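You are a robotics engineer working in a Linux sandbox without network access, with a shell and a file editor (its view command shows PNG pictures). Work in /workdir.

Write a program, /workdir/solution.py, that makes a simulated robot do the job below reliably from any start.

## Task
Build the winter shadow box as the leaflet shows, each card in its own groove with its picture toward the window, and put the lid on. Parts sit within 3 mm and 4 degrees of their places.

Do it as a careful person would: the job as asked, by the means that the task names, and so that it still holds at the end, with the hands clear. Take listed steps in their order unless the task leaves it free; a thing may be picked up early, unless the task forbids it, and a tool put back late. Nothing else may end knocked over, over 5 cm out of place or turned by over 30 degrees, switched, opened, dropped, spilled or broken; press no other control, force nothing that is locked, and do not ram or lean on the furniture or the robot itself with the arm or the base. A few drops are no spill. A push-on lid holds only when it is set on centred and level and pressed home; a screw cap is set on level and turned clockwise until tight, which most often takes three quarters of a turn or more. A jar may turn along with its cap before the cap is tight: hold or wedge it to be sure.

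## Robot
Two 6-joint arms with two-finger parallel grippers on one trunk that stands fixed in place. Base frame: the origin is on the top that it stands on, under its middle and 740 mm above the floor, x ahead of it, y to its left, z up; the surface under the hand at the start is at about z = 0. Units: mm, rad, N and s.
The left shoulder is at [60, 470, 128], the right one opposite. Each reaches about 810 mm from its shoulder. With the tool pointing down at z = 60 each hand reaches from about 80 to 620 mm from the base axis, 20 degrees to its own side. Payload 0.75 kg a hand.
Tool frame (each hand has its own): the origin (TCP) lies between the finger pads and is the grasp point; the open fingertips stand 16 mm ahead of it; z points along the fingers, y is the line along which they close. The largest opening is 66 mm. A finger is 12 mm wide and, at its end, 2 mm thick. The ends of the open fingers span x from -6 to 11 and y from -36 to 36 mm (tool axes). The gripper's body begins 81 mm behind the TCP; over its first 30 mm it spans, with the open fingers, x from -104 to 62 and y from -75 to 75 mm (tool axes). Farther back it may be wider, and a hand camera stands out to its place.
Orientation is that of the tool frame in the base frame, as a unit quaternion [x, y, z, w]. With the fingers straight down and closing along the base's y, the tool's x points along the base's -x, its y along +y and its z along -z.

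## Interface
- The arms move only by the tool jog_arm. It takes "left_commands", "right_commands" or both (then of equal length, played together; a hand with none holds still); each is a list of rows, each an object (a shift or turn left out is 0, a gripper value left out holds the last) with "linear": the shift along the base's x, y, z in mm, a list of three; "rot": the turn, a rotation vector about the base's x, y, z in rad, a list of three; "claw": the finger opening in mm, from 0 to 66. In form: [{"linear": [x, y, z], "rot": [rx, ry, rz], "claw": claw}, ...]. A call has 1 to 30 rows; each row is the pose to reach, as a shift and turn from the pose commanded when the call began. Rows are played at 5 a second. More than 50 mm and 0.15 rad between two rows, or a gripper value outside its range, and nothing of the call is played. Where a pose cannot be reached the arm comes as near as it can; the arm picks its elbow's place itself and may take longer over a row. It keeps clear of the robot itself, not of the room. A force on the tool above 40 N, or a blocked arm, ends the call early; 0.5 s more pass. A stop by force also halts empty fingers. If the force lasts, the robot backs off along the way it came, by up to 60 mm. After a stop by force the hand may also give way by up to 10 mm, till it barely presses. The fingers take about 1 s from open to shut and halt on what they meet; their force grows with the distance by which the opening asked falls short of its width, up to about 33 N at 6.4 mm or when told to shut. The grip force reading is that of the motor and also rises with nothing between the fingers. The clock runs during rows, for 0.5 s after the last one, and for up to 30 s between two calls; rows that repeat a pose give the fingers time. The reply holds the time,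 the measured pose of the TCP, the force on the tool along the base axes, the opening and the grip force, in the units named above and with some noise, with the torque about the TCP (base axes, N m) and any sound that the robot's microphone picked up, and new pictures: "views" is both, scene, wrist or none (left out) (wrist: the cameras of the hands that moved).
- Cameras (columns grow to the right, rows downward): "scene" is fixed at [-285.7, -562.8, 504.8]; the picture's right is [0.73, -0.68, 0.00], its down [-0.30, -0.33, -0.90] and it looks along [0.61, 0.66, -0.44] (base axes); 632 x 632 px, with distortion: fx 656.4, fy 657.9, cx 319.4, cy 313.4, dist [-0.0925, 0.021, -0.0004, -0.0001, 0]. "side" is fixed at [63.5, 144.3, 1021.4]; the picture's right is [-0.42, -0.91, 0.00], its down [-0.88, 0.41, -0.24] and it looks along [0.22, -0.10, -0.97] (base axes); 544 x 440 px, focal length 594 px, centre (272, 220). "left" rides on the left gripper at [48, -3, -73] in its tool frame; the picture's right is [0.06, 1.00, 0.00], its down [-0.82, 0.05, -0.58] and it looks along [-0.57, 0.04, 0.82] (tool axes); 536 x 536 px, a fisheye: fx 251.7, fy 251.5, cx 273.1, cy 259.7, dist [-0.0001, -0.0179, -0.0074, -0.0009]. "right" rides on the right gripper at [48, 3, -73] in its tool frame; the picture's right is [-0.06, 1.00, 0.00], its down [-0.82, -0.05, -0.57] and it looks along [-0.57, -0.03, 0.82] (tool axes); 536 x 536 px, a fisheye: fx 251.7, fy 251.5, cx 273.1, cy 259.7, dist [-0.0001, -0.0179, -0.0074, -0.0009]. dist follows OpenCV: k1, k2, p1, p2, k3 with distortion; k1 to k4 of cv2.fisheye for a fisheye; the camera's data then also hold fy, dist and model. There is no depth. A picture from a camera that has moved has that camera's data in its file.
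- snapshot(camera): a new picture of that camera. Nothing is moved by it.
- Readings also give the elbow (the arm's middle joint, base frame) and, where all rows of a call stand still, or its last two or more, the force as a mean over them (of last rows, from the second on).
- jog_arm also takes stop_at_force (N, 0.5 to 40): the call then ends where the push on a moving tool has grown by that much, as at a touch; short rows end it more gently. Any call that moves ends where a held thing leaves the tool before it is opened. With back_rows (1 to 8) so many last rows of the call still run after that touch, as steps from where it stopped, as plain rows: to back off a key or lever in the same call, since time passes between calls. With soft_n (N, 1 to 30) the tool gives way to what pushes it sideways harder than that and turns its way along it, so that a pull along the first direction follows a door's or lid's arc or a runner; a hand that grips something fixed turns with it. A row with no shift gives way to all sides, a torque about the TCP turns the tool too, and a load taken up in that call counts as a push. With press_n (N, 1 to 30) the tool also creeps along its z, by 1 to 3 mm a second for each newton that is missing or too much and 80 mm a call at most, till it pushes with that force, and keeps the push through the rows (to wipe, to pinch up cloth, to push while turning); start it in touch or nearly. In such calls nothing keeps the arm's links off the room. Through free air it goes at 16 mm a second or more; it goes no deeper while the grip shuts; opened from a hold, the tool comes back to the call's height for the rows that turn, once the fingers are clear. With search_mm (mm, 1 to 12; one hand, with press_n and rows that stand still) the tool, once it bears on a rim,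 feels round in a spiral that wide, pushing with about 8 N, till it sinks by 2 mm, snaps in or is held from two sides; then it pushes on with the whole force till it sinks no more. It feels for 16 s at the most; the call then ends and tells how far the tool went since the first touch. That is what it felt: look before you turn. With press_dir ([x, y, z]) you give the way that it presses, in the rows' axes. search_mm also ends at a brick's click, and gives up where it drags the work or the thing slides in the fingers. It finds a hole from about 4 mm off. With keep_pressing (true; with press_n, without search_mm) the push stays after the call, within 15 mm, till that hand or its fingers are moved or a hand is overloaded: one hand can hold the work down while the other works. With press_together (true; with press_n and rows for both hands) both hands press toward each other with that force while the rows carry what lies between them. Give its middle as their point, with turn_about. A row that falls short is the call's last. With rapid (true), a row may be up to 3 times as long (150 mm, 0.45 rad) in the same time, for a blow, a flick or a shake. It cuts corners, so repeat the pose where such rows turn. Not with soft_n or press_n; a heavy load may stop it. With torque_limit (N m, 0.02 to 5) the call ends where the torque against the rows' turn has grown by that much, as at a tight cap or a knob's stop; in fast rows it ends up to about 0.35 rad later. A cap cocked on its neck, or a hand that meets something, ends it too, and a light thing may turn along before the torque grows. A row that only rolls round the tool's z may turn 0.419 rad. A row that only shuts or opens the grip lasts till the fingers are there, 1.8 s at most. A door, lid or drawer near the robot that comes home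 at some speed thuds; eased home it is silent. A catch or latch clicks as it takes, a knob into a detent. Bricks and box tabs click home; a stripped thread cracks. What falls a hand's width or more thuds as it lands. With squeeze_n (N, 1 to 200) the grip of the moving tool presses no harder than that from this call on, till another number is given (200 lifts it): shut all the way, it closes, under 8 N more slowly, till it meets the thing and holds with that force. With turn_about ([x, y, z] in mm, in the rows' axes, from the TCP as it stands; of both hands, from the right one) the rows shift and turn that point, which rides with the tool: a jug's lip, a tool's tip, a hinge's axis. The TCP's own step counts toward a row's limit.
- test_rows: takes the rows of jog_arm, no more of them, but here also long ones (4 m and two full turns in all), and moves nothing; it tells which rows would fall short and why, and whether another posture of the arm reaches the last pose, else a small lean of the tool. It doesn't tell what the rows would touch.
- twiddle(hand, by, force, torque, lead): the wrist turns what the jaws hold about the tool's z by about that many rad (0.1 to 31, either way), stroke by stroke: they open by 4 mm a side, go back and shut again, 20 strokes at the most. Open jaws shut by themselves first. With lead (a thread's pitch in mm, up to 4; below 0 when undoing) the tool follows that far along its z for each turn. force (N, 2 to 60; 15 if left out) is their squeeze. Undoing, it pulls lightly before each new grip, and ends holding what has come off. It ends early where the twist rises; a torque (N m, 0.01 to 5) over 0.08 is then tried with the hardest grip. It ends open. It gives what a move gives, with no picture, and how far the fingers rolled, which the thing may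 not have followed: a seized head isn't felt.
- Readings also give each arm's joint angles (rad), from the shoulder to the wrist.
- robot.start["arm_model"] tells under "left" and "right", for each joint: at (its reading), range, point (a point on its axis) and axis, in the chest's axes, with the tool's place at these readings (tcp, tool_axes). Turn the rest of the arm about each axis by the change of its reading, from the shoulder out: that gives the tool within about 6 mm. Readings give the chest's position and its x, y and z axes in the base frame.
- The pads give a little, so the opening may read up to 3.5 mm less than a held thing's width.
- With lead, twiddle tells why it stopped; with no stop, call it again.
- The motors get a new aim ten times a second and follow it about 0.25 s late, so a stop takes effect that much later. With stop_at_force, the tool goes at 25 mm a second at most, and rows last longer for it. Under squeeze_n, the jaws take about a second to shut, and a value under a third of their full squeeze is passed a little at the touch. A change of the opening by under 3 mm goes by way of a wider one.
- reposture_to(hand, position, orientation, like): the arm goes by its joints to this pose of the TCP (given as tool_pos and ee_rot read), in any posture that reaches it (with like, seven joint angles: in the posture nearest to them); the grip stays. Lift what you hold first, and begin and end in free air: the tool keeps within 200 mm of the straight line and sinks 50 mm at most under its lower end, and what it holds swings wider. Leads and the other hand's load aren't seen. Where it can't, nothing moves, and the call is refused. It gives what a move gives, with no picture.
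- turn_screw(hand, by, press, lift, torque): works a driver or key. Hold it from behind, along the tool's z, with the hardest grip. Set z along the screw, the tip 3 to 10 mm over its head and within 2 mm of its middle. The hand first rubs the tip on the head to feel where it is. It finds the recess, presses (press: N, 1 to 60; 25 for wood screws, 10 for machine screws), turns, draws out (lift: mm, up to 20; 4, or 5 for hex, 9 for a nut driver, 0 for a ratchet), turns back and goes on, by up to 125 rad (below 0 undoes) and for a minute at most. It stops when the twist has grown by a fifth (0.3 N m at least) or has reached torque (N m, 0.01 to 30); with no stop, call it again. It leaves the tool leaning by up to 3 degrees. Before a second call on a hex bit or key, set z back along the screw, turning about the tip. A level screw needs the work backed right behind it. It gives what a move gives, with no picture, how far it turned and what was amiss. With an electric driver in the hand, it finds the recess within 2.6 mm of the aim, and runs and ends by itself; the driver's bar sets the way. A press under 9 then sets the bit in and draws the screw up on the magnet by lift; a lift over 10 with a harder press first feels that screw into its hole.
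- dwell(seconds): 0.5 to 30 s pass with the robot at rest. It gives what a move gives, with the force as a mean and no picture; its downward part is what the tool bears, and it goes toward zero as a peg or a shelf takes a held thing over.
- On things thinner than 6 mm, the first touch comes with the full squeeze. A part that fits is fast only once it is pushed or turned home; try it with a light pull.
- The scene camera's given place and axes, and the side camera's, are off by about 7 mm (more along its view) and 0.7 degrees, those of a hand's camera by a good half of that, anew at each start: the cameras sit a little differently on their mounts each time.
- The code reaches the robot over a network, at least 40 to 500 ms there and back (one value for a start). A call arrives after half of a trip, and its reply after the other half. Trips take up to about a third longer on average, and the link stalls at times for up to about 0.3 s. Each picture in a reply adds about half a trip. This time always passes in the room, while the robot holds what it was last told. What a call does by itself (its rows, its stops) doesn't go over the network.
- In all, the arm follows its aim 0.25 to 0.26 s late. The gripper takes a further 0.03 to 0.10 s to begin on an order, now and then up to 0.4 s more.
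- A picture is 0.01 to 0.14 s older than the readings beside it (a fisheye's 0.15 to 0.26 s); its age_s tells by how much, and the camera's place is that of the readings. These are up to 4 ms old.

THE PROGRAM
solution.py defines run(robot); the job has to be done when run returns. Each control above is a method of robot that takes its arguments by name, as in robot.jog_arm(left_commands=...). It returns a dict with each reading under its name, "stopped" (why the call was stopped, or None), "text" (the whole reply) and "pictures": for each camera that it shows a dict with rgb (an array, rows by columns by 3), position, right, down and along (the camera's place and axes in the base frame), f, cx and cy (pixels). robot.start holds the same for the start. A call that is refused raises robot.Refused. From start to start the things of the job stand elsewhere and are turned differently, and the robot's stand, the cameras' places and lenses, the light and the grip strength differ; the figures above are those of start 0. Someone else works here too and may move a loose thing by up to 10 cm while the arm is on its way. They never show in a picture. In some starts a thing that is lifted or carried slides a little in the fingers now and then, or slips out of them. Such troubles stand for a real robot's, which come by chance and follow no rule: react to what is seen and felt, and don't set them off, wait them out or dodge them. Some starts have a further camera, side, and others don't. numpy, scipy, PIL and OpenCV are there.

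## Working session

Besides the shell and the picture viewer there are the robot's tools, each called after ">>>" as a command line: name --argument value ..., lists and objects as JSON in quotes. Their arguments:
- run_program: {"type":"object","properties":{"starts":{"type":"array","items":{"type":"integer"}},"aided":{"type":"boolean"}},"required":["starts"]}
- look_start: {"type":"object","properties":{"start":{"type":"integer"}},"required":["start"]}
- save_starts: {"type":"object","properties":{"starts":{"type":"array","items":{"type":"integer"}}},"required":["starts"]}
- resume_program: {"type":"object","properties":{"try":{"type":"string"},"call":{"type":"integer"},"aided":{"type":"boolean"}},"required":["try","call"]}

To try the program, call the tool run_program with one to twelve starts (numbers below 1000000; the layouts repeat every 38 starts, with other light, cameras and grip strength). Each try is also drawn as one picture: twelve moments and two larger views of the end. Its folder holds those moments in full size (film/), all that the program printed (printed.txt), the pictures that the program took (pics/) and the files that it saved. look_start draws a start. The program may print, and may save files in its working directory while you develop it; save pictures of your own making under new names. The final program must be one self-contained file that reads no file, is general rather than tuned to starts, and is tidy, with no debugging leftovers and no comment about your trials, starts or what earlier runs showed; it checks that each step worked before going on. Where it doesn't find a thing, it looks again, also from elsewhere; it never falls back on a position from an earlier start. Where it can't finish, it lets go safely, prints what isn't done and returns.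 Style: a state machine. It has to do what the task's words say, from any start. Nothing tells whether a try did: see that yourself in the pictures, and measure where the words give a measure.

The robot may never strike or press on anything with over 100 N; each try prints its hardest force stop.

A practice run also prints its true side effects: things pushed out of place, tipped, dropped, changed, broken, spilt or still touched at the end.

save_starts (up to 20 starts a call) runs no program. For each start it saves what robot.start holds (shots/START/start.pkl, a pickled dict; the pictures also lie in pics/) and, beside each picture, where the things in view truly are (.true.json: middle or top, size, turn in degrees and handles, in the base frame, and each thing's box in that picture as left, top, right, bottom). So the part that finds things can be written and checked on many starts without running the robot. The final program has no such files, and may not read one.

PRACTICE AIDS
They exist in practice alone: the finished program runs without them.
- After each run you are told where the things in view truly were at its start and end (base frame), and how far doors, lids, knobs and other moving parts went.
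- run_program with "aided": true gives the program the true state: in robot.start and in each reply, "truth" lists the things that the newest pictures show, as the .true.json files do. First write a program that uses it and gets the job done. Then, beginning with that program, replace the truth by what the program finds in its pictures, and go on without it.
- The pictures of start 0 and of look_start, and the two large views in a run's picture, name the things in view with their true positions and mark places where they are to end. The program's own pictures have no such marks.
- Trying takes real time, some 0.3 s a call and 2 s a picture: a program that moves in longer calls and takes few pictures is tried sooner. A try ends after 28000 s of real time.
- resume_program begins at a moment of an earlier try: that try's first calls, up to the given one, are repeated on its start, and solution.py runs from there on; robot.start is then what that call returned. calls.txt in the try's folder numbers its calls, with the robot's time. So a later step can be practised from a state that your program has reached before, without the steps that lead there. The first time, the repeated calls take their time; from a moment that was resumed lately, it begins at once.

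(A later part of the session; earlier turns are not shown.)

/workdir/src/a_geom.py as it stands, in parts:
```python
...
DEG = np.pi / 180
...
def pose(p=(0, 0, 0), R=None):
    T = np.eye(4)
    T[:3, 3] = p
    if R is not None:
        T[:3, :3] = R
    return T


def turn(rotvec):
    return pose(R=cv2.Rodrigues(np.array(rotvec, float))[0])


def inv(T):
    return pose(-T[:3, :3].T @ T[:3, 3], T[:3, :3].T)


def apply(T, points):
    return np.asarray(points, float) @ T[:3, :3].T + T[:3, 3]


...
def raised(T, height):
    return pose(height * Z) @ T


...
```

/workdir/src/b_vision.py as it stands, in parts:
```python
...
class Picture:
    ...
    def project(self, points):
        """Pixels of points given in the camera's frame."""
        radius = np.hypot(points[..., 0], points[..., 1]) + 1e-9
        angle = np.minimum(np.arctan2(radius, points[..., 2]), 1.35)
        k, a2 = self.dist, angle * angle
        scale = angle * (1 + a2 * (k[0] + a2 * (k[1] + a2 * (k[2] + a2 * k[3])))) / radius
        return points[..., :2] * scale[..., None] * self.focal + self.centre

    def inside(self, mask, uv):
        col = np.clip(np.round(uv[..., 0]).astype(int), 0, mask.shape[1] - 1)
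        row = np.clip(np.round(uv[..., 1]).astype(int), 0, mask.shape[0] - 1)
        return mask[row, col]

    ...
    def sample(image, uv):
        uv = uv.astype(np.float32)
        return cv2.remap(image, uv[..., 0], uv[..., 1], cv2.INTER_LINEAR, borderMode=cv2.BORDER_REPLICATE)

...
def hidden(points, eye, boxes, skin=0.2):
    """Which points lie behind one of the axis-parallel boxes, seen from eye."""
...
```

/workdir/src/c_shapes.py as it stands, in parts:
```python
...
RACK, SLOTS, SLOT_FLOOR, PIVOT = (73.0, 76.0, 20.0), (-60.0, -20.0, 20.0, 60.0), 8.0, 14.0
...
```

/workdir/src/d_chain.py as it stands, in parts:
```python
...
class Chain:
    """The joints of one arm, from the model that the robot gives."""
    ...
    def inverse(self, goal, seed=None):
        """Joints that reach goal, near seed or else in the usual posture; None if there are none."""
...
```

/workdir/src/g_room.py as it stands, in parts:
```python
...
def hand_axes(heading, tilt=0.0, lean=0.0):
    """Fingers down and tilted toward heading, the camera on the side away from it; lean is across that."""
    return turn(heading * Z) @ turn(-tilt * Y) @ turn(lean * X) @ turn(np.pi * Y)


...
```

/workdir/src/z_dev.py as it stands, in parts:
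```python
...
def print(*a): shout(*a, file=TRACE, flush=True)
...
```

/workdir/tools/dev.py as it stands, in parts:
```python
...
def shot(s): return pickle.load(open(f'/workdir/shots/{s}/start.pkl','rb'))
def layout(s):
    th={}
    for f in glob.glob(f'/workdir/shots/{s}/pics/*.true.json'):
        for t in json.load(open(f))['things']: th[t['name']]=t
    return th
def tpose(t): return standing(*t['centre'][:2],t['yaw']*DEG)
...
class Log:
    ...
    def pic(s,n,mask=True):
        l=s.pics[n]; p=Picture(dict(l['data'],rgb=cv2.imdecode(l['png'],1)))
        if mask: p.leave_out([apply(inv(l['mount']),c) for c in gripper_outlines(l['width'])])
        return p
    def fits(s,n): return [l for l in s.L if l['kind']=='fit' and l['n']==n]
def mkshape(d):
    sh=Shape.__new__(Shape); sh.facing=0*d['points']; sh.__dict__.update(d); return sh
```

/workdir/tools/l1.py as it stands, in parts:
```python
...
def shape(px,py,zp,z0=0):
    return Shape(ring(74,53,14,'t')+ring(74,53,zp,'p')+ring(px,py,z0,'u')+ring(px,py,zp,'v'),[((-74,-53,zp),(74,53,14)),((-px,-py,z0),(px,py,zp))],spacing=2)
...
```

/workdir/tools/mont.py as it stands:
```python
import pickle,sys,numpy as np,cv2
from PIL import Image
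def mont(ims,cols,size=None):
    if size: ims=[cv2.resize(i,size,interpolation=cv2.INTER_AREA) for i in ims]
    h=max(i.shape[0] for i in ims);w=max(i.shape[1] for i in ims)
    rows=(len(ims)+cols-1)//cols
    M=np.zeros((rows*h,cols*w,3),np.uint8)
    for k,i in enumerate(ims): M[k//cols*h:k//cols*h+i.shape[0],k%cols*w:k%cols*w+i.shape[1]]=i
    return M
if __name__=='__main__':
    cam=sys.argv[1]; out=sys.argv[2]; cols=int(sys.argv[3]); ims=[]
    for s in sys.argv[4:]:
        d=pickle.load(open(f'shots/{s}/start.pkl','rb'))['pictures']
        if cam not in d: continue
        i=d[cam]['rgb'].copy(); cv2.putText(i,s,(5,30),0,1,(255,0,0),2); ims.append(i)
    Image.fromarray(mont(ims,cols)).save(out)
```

View /workdir/start0/pics/000_scene.png

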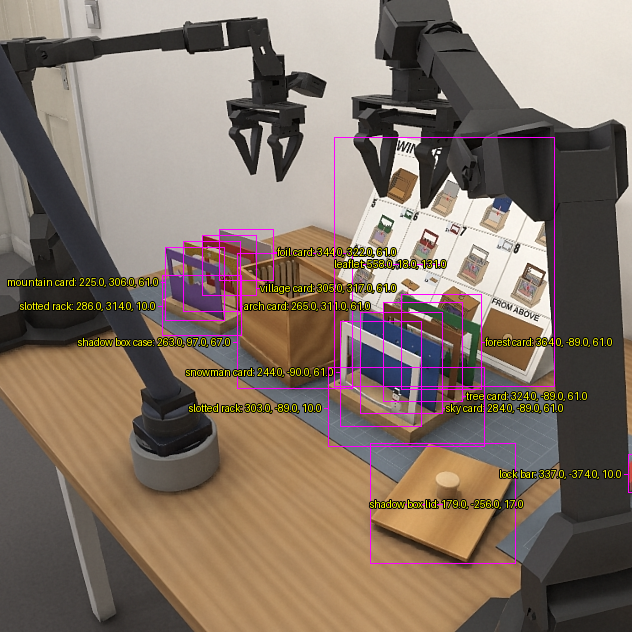

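```bash
cd /workdir; cat tools/c2.py tools/hand1t.py; ls runs/009_start1 runs/009_start1/* | head -40; head -60 runs/009_start1/trace.txt; python3 - <<'E'
import json,glob
f=glob.glob('/workdir/shots/0/pics/*scene*.true.json')[0]
for t in json.load(open(f))['things']: print(t)
E
```

```text
from dev import *
def tones(pic,shape,T,modes,side=-1):
    eye=inv(T)[:3,3]
    def tone(points):
        points=points[~hidden(points,eye,shape.boxes)]
        uv=pic.project(apply(T,points)); uv=uv[pic.inside(pic.free,uv)]
        if len(uv)<6: return np.full(3,np.nan)
        return np.median(pic.sample(pic.log,uv[None])[0],0)
    xs=np.linspace(-55,55,23)
    wood=tone(np.array([(x,y,20.) for x in xs for y in(-70,-40,0,40)]))
    return wood,[tone(np.array([(x,y+side+l*.95,108.) for x in xs]))-wood for y,l in zip(SLOTS,modes)]
for d,ns in (('008_start1',(15,16)),('008_start3',(14,15)),('008_start24',(15,16))):
    g=Log(d)
    for n in ns:
        f=g.fits(n)[0]; w,t=tones(g.pic(n),mkshape(f['shape']),f['fit'][0],f['fit'][1])
        print(d,n,w,*[np.r_[c.mean(),c[0]-c[1],c[2]-c[1]] for c in t], inv(f['fit'][0])[:3,3].round())
from dev import *
from scipy.special import ndtr
exec(open('hand1.py').read())
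g=Log(sys.argv[1]); rng=np.random.default_rng(0)
mv=np.array(np.meshgrid(np.arange(-2,2.1,1),np.arange(-6,6.1,1),np.arange(-6,6.1,.33)*DEG)).reshape(3,-1).T
for n in map(int,sys.argv[2].split(',')):
    l=g.pics[n]; p=g.pic(n); e=np.sign(l['load'][0,0]); t=time.time()
    s=strip_evidence(p,l['mount'],l['load'],e,mv); s0=s[np.abs(mv).sum(1).argmin()]
    w=s-.5*((mv/[1,4,4*DEG])**2).sum(1); b=w.argmax()
    far=np.abs((mv-mv[b])/[9,2.5,1.5*DEG]).max(1)>1
    print(n,mv[b]*[1,1,57],'best %.0f nominal %.0f rival %.0f'%(s[b],s0,s[far][w[far].argmax()]),mv[far][w[far].argmax()]*[1,1,57],'%.1fs'%(time.time()-t))
runs/009_start1/calls.txt
runs/009_start1/film.png
runs/009_start1/log.pkl
runs/009_start1/printed.txt
runs/009_start1/solution.py
runs/009_start1/trace.txt

runs/009_start1:
calls.txt
film
film.png
log.pkl
pics
printed.txt
solution.py
trace.txt

runs/009_start1/film:
00_0s.png
01_31s.png
02_48s.png
03_78s.png
04_107s.png
05_135s.png
06_160s.png
07_210s.png
08_264s.png
09_336s.png
10_393s.png
11_464s.png

runs/009_start1/pics:
000_left.json
000_left.png
000_right.json
000_right.png
000_scene.json
000_scene.png
000_side.json
000_side.png
True
True
  pic2 l case 0.70 miss [ 2.65  2.67  0.6  -1.14  1.13  0.01] sur 0 at [293.  115.8  -0.5] -8.8 
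  pic3 l case 0.81 miss [ 2.35 -0.03  0.06  0.39  0.08 -0.06] sur 3 at [294.1 113.4  -0.5] -7.6 
  pic5 l rack 0.80 miss [ 0.73 -0.53  1.8   0.26  0.36 -0.  ] sur 1 at [174.6 284.6  -0.3] 100.2 [0.5 0.5 0.6 0.4]
  pic6 l rack 0.75 miss [ 1.    1.47 -0.05 -0.6  -0.18 -0.  ] sur 1 at [174.3 285.1  -0.3] 99.9 [ 1.6  1.2 -0.5  1.6]
  pic8 l rack 0.75 miss [-1.67  0.96 -0.83 -0.48 -0.84 -0.  ] sur 1 at [230.9 -73.3  -0.7] -95.9 [ 4.4  1.6  0.4 -0.7]
  pic9 l rack 0.83 miss [ 0.17  0.48  2.01 -0.2   0.64 -0.16] sur 3 at [231.3 -73.3  -0.2] -95.9 [ 2.1  2.  -0.2 -0.3]
  pic10 l case 0.76 miss [ 0.08  1.72 -0.99  0.05  0.02  0.08] sur 2 at [294.2 113.8  -1.2] -7.9 
  pic11 l case 0.73 miss [-0.1   0.53  0.41  0.38  0.25 -0.  ] sur 2 at [293.7 113.6  -1.3] -8.0 
votes -109.69992082949301
  pic12 l rack 0.79 miss [-0.93 -0.35  0.1   0.78  0.14 -0.08] sur 2 at [174.8 284.9  -0.2] -80.4 [-1.4 -4.5 -4.3 -1.9]
  pic13 l rack 0.79 miss [-0.36  0.06 -0.71 -0.3   0.02 -0.15] sur 0 at [228.8 -74.7  -0. ] -96.2 [2.6 2.7 0.3 0.4]
  pic14 r lid 0.86 miss [-1.68 -1.09 -6.03  1.82 -2.82  0.05] sur 2 at [ 335.6 -271.    -0.6] 90.0 
  pic15 r lid 0.85 miss [ 1.39 -0.09 -0.7   0.31 -0.28 -0.33] sur 1 at [ 339.7 -269.    -0.6] 90.0 
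foil left Grip(end=1, tilt=0, offset=32, depth=9.0)
 hover [-1.18  5.9   0.85  1.8  -1.94  1.09]
  pic16 l rack 0.72 miss [-0.21  0.62  0.   -0.09  0.16 -0.1 ] sur 1 at [174.7 284.9  -0.1] -80.5 [-0.3 -2.9 -2.1 -3. ]
 low [ 1.04  1.16 -0.61  0.17 -0.37  0.08]
  pic17 l rack 0.77 miss [ 0.04  0.75  0.28 -0.45 -0.09  0.14] sur 2 at [174.9 284.9  -0.1] -80.4 [-2.8 -3.2 -2.7 -0.7]
 at [-0.15  0.14 -1.31  0.    0.28 -0.15]
  True [ 0.1  -0.14  0.04  0.14 -0.    0.13]
 width 1.2 [-0.43  0.19  0.6   0.08 -0.1   0.13]
  pic20 l case 0.73 miss [-0.02 -0.11  0.5  -0.29 -0.18 -0.04] sur 2 at [294.3 113.1  -1.1] 171.9 
 over [ 0.37 -1.13 -1.09  0.12  0.07 -0.29]
 over [-0.72 -0.47  1.1  -0.01 -0.12  0.1 ]
 over [ 0.83 -1.47  0.92  0.18  0.16  0.14]
  pic21 l case 0.71 miss [-0.64  0.1   0.46  0.05  0.04 -0.03] sur 3 at [294.7 113.1  -1.1] 172.0 
 over [ 0.52 -0.17  0.36 -0.05 -0.12  0.18]
 in [ 1.02  0.86 -2.57  0.26  0.11  0.4 ]
  pic23 l case 0.66 miss [ 0.15  0.09  0.25 -0.08 -0.09 -0.19] sur 1 at [294.5 113.1  -1.1] 171.9 
sky left Grip(end=-1, tilt=0, offset=32, depth=9.0)
 hover [ 1.04 -1.29 -1.94  1.2  -0.04  0.18]
  pic24 l rack 0.72 miss [ 0.47  0.22  0.09 -0.15  0.24 -0.14] sur 1 at [229.4 -74.8   0.1] -96.1 [ 2.6  1.8 -0.3 -0.3]
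 low [ 1.52  1.52  0.85  0.46  0.39 -0.43]
  pic25 l rack 0.72 miss [-0.39  0.43 -0.74 -0.14  0.19 -0.01] sur 4 at [229.4 -74.5  -0. ] -96.1 [ 2.8  1.8 -0.4 -0.4]
 at [ 0.28 -1.05  3.82 -0.07  0.55  0.34]
  True [ 0.24  0.03  0.61 -0.09  0.07 -0.05]
 width 1.2 [-0.45 -0.55 -0.52  0.05 -0.17  0.29]
  pic28 l case 0.76 miss [-0.03  0.17  0.13 -0.04  0.1  -0.18] sur 1 at [294.8 113.2  -1. ] 171.9 
 over [-0.52 -1.   -0.1  -0.09  0.1   0.14]
 over [ 0.51 -0.81 -2.85 -0.26  0.42 -0.15]
 over [ 0.68 -0.76  0.82  0.24 -0.05  0.13]
  pic29 l case 0.75 miss [ 0.48 -0.16  0.65 -0.02  0.03 -0.14] sur 3 at [294.8 113.1  -1. ] 171.9 
 over [-0.37  0.    0.57 -0.03  0.04 -0.03]
 in [ 0.31 -1.99 -7.11 -0.79  0.56 -0.22]
  pic31 l case 0.73 miss [-0.18 -0.63  0.63  0.04 -0.08  0.49] sur 7 at [295.3 113.6  -0.9] 172.0 
mountain left Grip(end=-1, tilt=0, offset=32, depth=9.0)
 hover [ 1.3  -1.23 -3.14  0.69 -3.52 -0.37]
  pic32 l rack 0.68 miss [-0.07 -0.32 -0.01  0.03  0.15  0.11] sur 1 at [175.5 285.1  -0.1] -80.2 [-0.3 -4.4  0.6  0. ]
 low [ 0.74 -0.95  2.03 -0.06  0.6   0.17]
  pic33 l rack 0.72 miss [-0.08  0.55  0.03 -0.02  0.19  0.09] sur 3 at [175.8 285.2   0. ] -80.2 [-3.2 -4.8  0.   0. ]
 at [ 0.73  0.26  1.69 -0.04  0.43 -0.02]
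  True [ 0.05  0.49 -0.39 -0.03 -0.42  0.05]
 width 1.2 [ 0.1   0.48  0.65  0.01 -0.08  0.05]
  pic36 l case 0.78 miss [ 0.38 -0.7   0.32  0.01  0.02  0.32] sur 3 at [296.  114.   -0.9] 172.2 
 over [ 0.09  0.86  0.55 -0.08 -0.09 -0.04]
 over [ 0.76  0.25  0.5  -0.09 -0.09 -0.04]
 over [ 0.39  0.07  0.16 -0.09 -0.09  0.25]
  pic37 l case 0.77 miss [-0.15  0.61 -0.23  0.08  0.03  0.15] sur 3 at [295.7 113.8  -0.9] 172.2 
{'name': 'shadow box case', 'centre': [263.0, 97.0, 67.0], 'size': [148.0, 106.0, 134.0], 'yaw': 82.0, 'tilt': 0, 'foot_top_z': [0.0, 134.0], 'box': [237, 253, 352, 388]}
{'name': 'foil card', 'centre': [344.0, 322.0, 61.0], 'size': [130.0, 2.0, 105.0], 'yaw': -82.0, 'tilt': 2, 'foot_top_z': [8.0, 113.0], 'box': [219, 229, 273, 280]}
{'name': 'sky card', 'centre': [284.0, -89.0, 61.0], 'size': [130.0, 2.0, 105.0], 'yaw': -90.0, 'tilt': 2, 'foot_top_z': [8.0, 113.0], 'box': [360, 312, 442, 413]}
{'name': 'mountain card', 'centre': [225.0, 306.0, 61.0], 'size': [130.0, 2.0, 105.0], 'yaw': -82.0, 'tilt': 2, 'foot_top_z': [8.0, 113.0], 'box': [165, 247, 224, 320]}
{'name': 'forest card', 'centre': [364.0, -89.0, 61.0], 'size': [130.0, 2.0, 105.0], 'yaw': -90.0, 'tilt': 2, 'foot_top_z': [8.0, 113.0], 'box': [401, 294, 481, 389]}
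{'name': 'village card', 'centre': [305.0, 317.0, 61.0], 'size': [130.0, 2.0, 105.0], 'yaw': -82.0, 'tilt': 2, 'foot_top_z': [8.0, 113.0], 'box': [202, 235, 256, 295]}
{'name': 'snowman card', 'centre': [244.0, -90.0, 61.0], 'size': [130.0, 2.0, 105.0], 'yaw': -90.0, 'tilt': 2, 'foot_top_z': [8.0, 113.0], 'box': [340, 321, 421, 426]}
{'name': 'tree card', 'centre': [324.0, -89.0, 61.0], 'size': [130.0, 2.0, 105.0], 'yaw': -90.0, 'tilt': 2, 'foot_top_z': [8.0, 113.0], 'box': [383, 302, 462, 401]}
{'name': 'arch card', 'centre': [265.0, 311.0, 61.0], 'size': [130.0, 2.0, 105.0], 'yaw': -82.0, 'tilt': 2, 'foot_top_z': [8.0, 113.0], 'box': [183, 241, 240, 311]}
{'name': 'shadow box lid', 'centre': [179.0, -256.0, 17.0], 'size': [148.0, 106.0, 34.0], 'yaw': 16.0, 'tilt': 0, 'foot_top_z': [0.0, 34.0], 'box': [370, 443, 515, 563]}
{'name': 'slotted rack', 'centre': [286.0, 314.0, 10.0], 'size': [146.0, 152.0, 20.0], 'yaw': -82.0, 'tilt': 0, 'foot_top_z': [0.0, 20.0], 'box': [162, 275, 241, 335]}
{'name': 'slotted rack', 'centre': [303.0, -89.0, 10.0], 'size': [146.0, 152.0, 20.0], 'yaw': -90.0, 'tilt': 0, 'foot_top_z': [0.0, 20.0], 'box': [328, 367, 484, 446]}
{'name': 'leaflet', 'centre': [558.0, 18.0, 131.0], 'size': [420.0, 193.0, 265.0], 'yaw': -92.0, 'tilt': 0, 'foot_top_z': [-2.0, 263.0], 'box': [334, 137, 554, 386]}
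{'name': 'lock bar', 'centre': [337.0, -374.0, 10.0], 'size': [32.0, 103.0, 20.0], 'yaw': -90.0, 'tilt': 0, 'foot_top_z': [0.0, 20.0], 'box': [628, 454, 646, 492]}
{'name': 'letter u block', 'centre': [222.0, -381.0, 12.0], 'size': [26.0, 42.0, 23.0], 'yaw': -93.0, 'tilt': 0, 'foot_top_z': [0.0, 23.0]}
```

```bash
cd /workdir/tools; cat > c4.py <<'E'
from dev import *
def tones(pic,shape,T,modes):
    eye=inv(T)[:3,3]
    def tone(points,lean=0):
        points=points[~hidden(points,eye,shape.boxes)]+[0,lean,0]
        uv=pic.project(apply(T,points)); uv=uv[pic.inside(pic.free,uv)]
        if len(uv)<6: return np.full(3,np.nan)
        return np.median(pic.sample(pic.log,uv[None])[0],0)
    xs=np.linspace(-55,55,23)
    wood=tone(np.array([(x,y,20.) for x in xs for y in(-70,-40,0,40)]))
    return wood,[tone(np.array([(x,y-1,108.) for x in xs]),l*.95)-wood for y,l in zip(SLOTS,modes)]
for d in ('008_start1','008_start3','008_start24','009_start1','009_start3','010_start1','010_start5'):
    g=Log(d)
    for n in g.pics:
      for f in g.fits(n):
        eye=inv(f['fit'][0])[:3,3]
        if f['name']!='rack' or eye[1]>-90 or n>16: continue
        w,t=tones(g.pic(n),mkshape(f['shape']),f['fit'][0],f['fit'][1])
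        print(d,n,w,*[np.r_[c.mean(),c[0]-c[1],c[2]-c[1]] for c in t], eye.round(), f['pose'][:2,3].round())
E
python3 c4.py; python3 g5.py; cat ../runs/009_start3/printed.txt | head -20
```

```text
008_start1 15 [5.13 4.93 4.7 ] [-0.11  0.07  0.59] [-0.09  0.07 -0.41] [-0.42  0.68  0.12] [0.15 0.   0.03] [ -26. -107.  317.] [176. 286.]
008_start1 16 [5.46 5.27 5.  ] [ 0.17 -0.13  0.21] [-0.59 -0.41  0.64] [-0.63  0.19 -0.09] [-0.65 -0.6  -0.12] [-166. -160.  323.] [233. -73.]
008_start3 14 [5.47 5.32 5.08] [ 0.19 -0.13  0.2 ] [-0.57 -0.41  0.64] [-0.59  0.19 -0.09] [-0.6  -0.6  -0.12] [  23. -119.  312.] [281. -30.]
008_start3 15 [5.29 5.13 4.91] [-0.15  0.07  0.64] [-0.16  0.07 -0.45] [-0.45  0.69  0.14] [ 0.1  -0.01  0.06] [ -27. -115.  316.] [228. 343.]
008_start24 15 [5.04 4.86 4.66] [-0.04  0.05  0.6 ] [-0.05  0.06 -0.37] [-0.37  0.67  0.13] [0.15 0.02 0.06] [ -19. -105.  314.] [331. 144.]
008_start24 16 [5.28 5.12 4.85] [ 0.25 -0.13  0.23] [-0.55 -0.42  0.66] [-0.56  0.16 -0.04] [-0.59 -0.59 -0.08] [-117. -117.  282.] [371. -67.]
009_start1 5 [5.13 4.96 4.73] [-0.01 -0.06  0.13] [-0.28 -0.01  0.05] [-0.26  0.    0.08] [-0.22 -0.02  0.06] [  86. -120.  404.] [175. 285.]
009_start1 12 [5.13 4.93 4.69] [-0.09  0.07  0.62] [-0.11  0.07 -0.4 ] [-0.38  0.67  0.13] [ 0.2  -0.01  0.04] [ -23. -119.  291.] [175. 285.]
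009_start1 13 [5.53 5.34 5.06] [ 0.15 -0.13  0.21] [-0.6  -0.42  0.66] [-0.62  0.2  -0.07] [-0.68 -0.6  -0.11] [-153. -169.  296.] [229. -75.]
009_start3 11 [5.4  5.23 4.95] [ 0.25 -0.13  0.22] [-0.49 -0.42  0.67] [-0.5   0.16 -0.05] [-0.51 -0.62 -0.09] [ -61. -134.  284.] [278. -31.]
009_start3 12 [5.34 5.18 4.95] [-0.14  0.08  0.67] [-0.17  0.07 -0.42] [-0.43  0.69  0.17] [ 0.11 -0.01  0.05] [ -20. -120.  301.] [229. 342.]
0 [263.0, 97.0] 82.0 [364.0, -89.0] -90.0 sky:l-1/10/25 for:HO[l-1 r+1 > l+1 l-1 r-1] tre:HO[l-1 r+1 r-1 > l+1 l-1 r-1]
8 [211.0, 98.0] 106.0 [292.0, -90.0] -86.0 sky:r-1/10/25 for:HO[l-1 r+1 r-1 > l+1 r-1] sno:HO[l-1 r+1 r-1 > l+1 r-1] tre:HO[l-1 r+1 r-1 > l+1 l-1 r-1]
14 [380.0, 144.0] 130.0 [393.0, -37.0] -90.0 sky:HO[l-1 r+1 > l+1] for:HO[l-1 r+1 > l+1] sno:HO[l-1 r+1 > l+1] tre:HO[l-1 r+1 > l+1]
18 [359.0, 134.0] 100.0 [386.0, -45.0] -90.0 for:HO[l-1 r+1 > l+1 l-1 r-1] sno:l-1/-10/50 tre:HO[l-1 r+1 > l+1 l-1 r-1]
25 [267.0, 175.0] 176.0 [477.0, -47.0] -99.0 sky:l-1/20/20 for:HO[l-1 r+1 > l+1 l-1] tre:l-1/20/45
32 [332.0, 91.0] -171.0 [330.0, -89.0] -89.0 sky:r+1/30/45 for:r+1/45/30 tre:l-1/10/25
36 [258.0, 79.0] -179.0 [448.0, -65.0] -74.0 sky:r+1/30/45 for:r+1/45/30 sno:l-1/20/20 tre:l-1/20/20
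topped in row 21 (left hand): the force on the tool passed its limit at 40 N (the readings are from after the stop); the commanded pose is now the measured one

cpu 11 pics 37 moves 62
```

```bash
cd /workdir/tools; cat > l4.py <<'E'
from dev import *
st=shot(0); C={h:Chain(st['arm_model'][h],pose((0,0,128))) for h in('left','right')}
def room(h,T):
    q=C[h].inverse(T); return -1 if q is None else C[h].room(q)
for s in range(38):
    th=layout(s); W=raised(tpose(th['shadow box case']),127); A=tpose(th['shadow box lid']); out=[]
    for h in C:
      for t in (0,15,30,45):
        best=(-9,)
        for k in range(8):
            G=pose((0,0,17))@hand_axes(k*np.pi/4,t*DEG)@pose((-2.7,0,-16))
            p=min(room(h,A@G),room(h,raised(A,160)@G))
            if p<0: continue
            for f in (0,1):
                B=W@turn(f*np.pi*Z)
                best=max(best,(min(p,room(h,B@G),room(h,raised(B,45)@G)),k,f))
        if best[0]>.1: out.append(f'{h[0]} t{t} {best[0]:.2f} k{best[1]}'); break
    others=[(n,t['centre'],t['size']) for n,t in th.items() if 'card' not in n and 'shadow' not in n and n not in('slotted rack','leaflet')]
    print(s,th['shadow box case']['centre'][:2],th['shadow box lid']['centre'][:2],out,[(n[:8],[int(v) for v in c[:2]],int(z[2])) for n,c,z in others])
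E
python3 l4.py
```

```text
0 [263.0, 97.0] [179.0, -256.0] ['r t30 0.50 k7'] [('lock bar', [337, -374], 20), ('letter u', [222, -381], 23)]
1 [293.0, 112.0] [338.0, -264.0] ['r t30 0.34 k6'] [('lock bar', [337, -374], 20), ('letter u', [222, -381], 23), ('letter e', [376, -442], 23)]
2 [254.0, 87.0] [350.0, -259.0] ['r t30 0.67 k7'] [('lock bar', [337, -374], 20), ('letter u', [222, -381], 23), ('letter e', [376, -442], 23)]
3 [399.0, 145.0] [335.0, -210.0] ['r t45 0.27 k5'] [('letter u', [272, -331], 23), ('lock bar', [387, -324], 20), ('letter r', [272, -393], 23)]
4 [219.0, 98.0] [334.0, -257.0] ['r t30 0.61 k7'] [('lock bar', [337, -374], 20), ('letter u', [222, -381], 23), ('letter e', [376, -442], 23)]
5 [215.0, 97.0] [81.0, -142.0] ['l t30 0.52 k3', 'r t15 0.15 k5'] [('lock bar', [337, -374], 20), ('letter u', [222, -381], 23), ('letter e', [376, -442], 23)]
6 [393.0, 146.0] [216.0, -111.0] ['l t30 0.44 k7'] [('letter i', [270, -454], 23), ('letter e', [351, -450], 23), ('letter r', [272, -393], 23), ('spacing ', [347, -393], 18), ('letter h', [427, -451], 23)]
7 [411.0, 141.0] [293.0, -194.0] ['l t45 0.12 k7', 'r t45 0.24 k3'] [('letter i', [270, -454], 23), ('letter e', [351, -450], 23), ('letter r', [272, -393], 23), ('spacing ', [347, -393], 18), ('letter h', [427, -451], 23)]
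8 [211.0, 98.0] [268.0, -260.0] ['r t15 0.12 k7'] [('lock bar', [337, -374], 20), ('letter u', [222, -381], 23), ('letter e', [376, -442], 23)]
9 [199.0, 93.0] [123.0, -255.0] ['r t15 0.28 k7'] [('lock bar', [337, -374], 20), ('letter u', [222, -381], 23), ('letter e', [376, -442], 23)]
10 [97.0, 150.0] [446.0, -215.0] ['r t30 0.49 k7'] [('lock bar', [337, -324], 20), ('letter u', [222, -331], 23), ('spacing ', [297, -393], 18)]
11 [248.0, 101.0] [266.0, -257.0] ['r t30 0.48 k4'] [('lock bar', [337, -374], 20), ('letter u', [222, -381], 23), ('letter e', [376, -442], 23)]
12 [312.0, 143.0] [250.0, -201.0] ['l t45 0.30 k4', 'r t45 0.48 k1'] [('lock bar', [337, -324], 20), ('letter u', [222, -331], 23), ('spacing ', [297, -393], 18)]
13 [163.0, 87.0] [482.0, -252.0] ['r t15 0.44 k6'] [('lock bar', [337, -374], 20), ('letter u', [222, -381], 23)]
14 [380.0, 144.0] [338.0, -189.0] ['r t45 0.20 k6'] [('letter u', [272, -331], 23), ('lock bar', [387, -324], 20), ('letter r', [272, -393], 23)]
15 [174.0, 96.0] [330.0, -262.0] ['r t15 0.28 k6'] [('lock bar', [337, -374], 20), ('letter u', [222, -381], 23)]
16 [219.0, 270.0] [280.0, -127.0] ['l t30 0.36 k2'] [('spacing ', [329, -510], 15), ('letter h', [327, -351], 23), ('letter e', [251, -350], 23)]
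17 [191.0, 138.0] [171.0, -146.0] ['l t30 0.47 k7', 'r t30 0.21 k5'] [('letter e', [376, -392], 23), ('letter h', [377, -451], 23), ('letter i', [220, -454], 23), ('spacing ', [297, -393], 18)]
18 [359.0, 134.0] [379.0, -209.0] ['r t45 0.49 k7'] [('lock bar', [337, -324], 20), ('letter u', [222, -331], 23), ('spacing ', [297, -393], 18)]
19 [159.0, 95.0] [162.0, -247.0] ['r t15 0.34 k7'] [('letter e', [376, -442], 23), ('spacing ', [297, -443], 18), ('letter r', [222, -443], 23), ('letter h', [377, -501], 23), ('letter i', [220, -504], 23)]
20 [304.0, 115.0] [394.0, -258.0] ['r t30 0.36 k1'] [('lock bar', [337, -374], 20), ('letter u', [222, -381], 23), ('letter e', [376, -442], 23)]
21 [164.0, 121.0] [323.0, -250.0] ['r t30 0.59 k1'] [('lock bar', [337, -374], 20), ('letter u', [222, -381], 23)]
22 [272.0, 93.0] [391.0, -267.0] ['r t30 0.56 k2'] [('lock bar', [337, -374], 20), ('letter u', [222, -381], 23), ('letter e', [376, -442], 23)]
23 [291.0, 142.0] [421.0, -184.0] ['r t45 0.42 k3'] [('lock bar', [337, -324], 20), ('letter u', [222, -331], 23)]
24 [87.0, 138.0] [370.0, -250.0] ['r t30 0.59 k2'] [('lock bar', [337, -374], 20), ('letter u', [222, -381], 23), ('letter e', [376, -442], 23)]
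25 [267.0, 175.0] [406.0, -227.0] ['r t45 0.50 k6'] [('letter u', [272, -331], 23), ('lock bar', [387, -324], 20), ('letter r', [272, -393], 23)]
26 [346.0, 195.0] [233.0, -166.0] ['l t45 0.32 k6'] [('letter i', [270, -404], 23), ('letter e', [351, -400], 23), ('steel ch', [312, -560], 16), ('letter r', [272, -343], 23), ('spacing ', [347, -343], 18)]
27 [285.0, 89.0] [243.0, -275.0] ['r t30 0.66 k7'] [('lock bar', [337, -374], 20), ('letter u', [222, -381], 23), ('letter e', [376, -442], 23)]
28 [238.0, 172.0] [292.0, -204.0] ['l t45 0.17 k0', 'r t45 0.38 k2'] [('letter h', [377, -451], 23), ('letter e', [301, -450], 23), ('spacing ', [297, -393], 18)]
29 [190.0, 136.0] [333.0, -218.0] ['r t30 0.24 k6'] [('lock bar', [387, -324], 20), ('letter u', [272, -331], 23), ('spacing ', [347, -393], 18)]
30 [242.0, 79.0] [229.0, -255.0] ['r t15 0.25 k0'] [('lock bar', [337, -374], 20), ('letter u', [222, -381], 23), ('letter e', [376, -442], 23)]
31 [308.0, 98.0] [93.0, -161.0] ['l t30 0.44 k6', 'r t30 0.42 k3'] [('lock bar', [337, -374], 20), ('letter u', [222, -381], 23)]
32 [332.0, 91.0] [175.0, -270.0] ['r t30 0.23 k6'] [('lock bar', [337, -374], 20), ('letter u', [222, -381], 23)]
33 [237.0, 91.0] [310.0, -257.0] ['r t30 0.67 k3'] [('letter e', [301, -500], 23), ('letter h', [377, -501], 23), ('spacing ', [297, -443], 18), ('lock bar', [337, -374], 20), ('letter r', [222, -443], 23)]
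34 [232.0, 98.0] [79.0, -214.0] ['l t45 0.15 k4', 'r t30 0.47 k2'] [('lock bar', [337, -374], 20), ('letter u', [222, -381], 23), ('letter e', [376, -442], 23)]
35 [363.0, 188.0] [200.0, -153.0] ['l t30 0.39 k6'] [('letter h', [427, -401], 23), ('letter e', [426, -342], 23), ('spacing ', [429, -560], 15), ('steel ch', [312, -560], 16)]
36 [258.0, 79.0] [226.0, -267.0] ['r t15 0.16 k6'] [('lock bar', [387, -374], 20), ('letter u', [272, -381], 23), ('spacing ', [347, -443], 18)]
37 [267.0, 96.0] [438.0, -249.0] ['r t30 0.40 k0'] [('lock bar', [337, -374], 20), ('letter u', [222, -381], 23), ('letter e', [376, -442], 23)]
```

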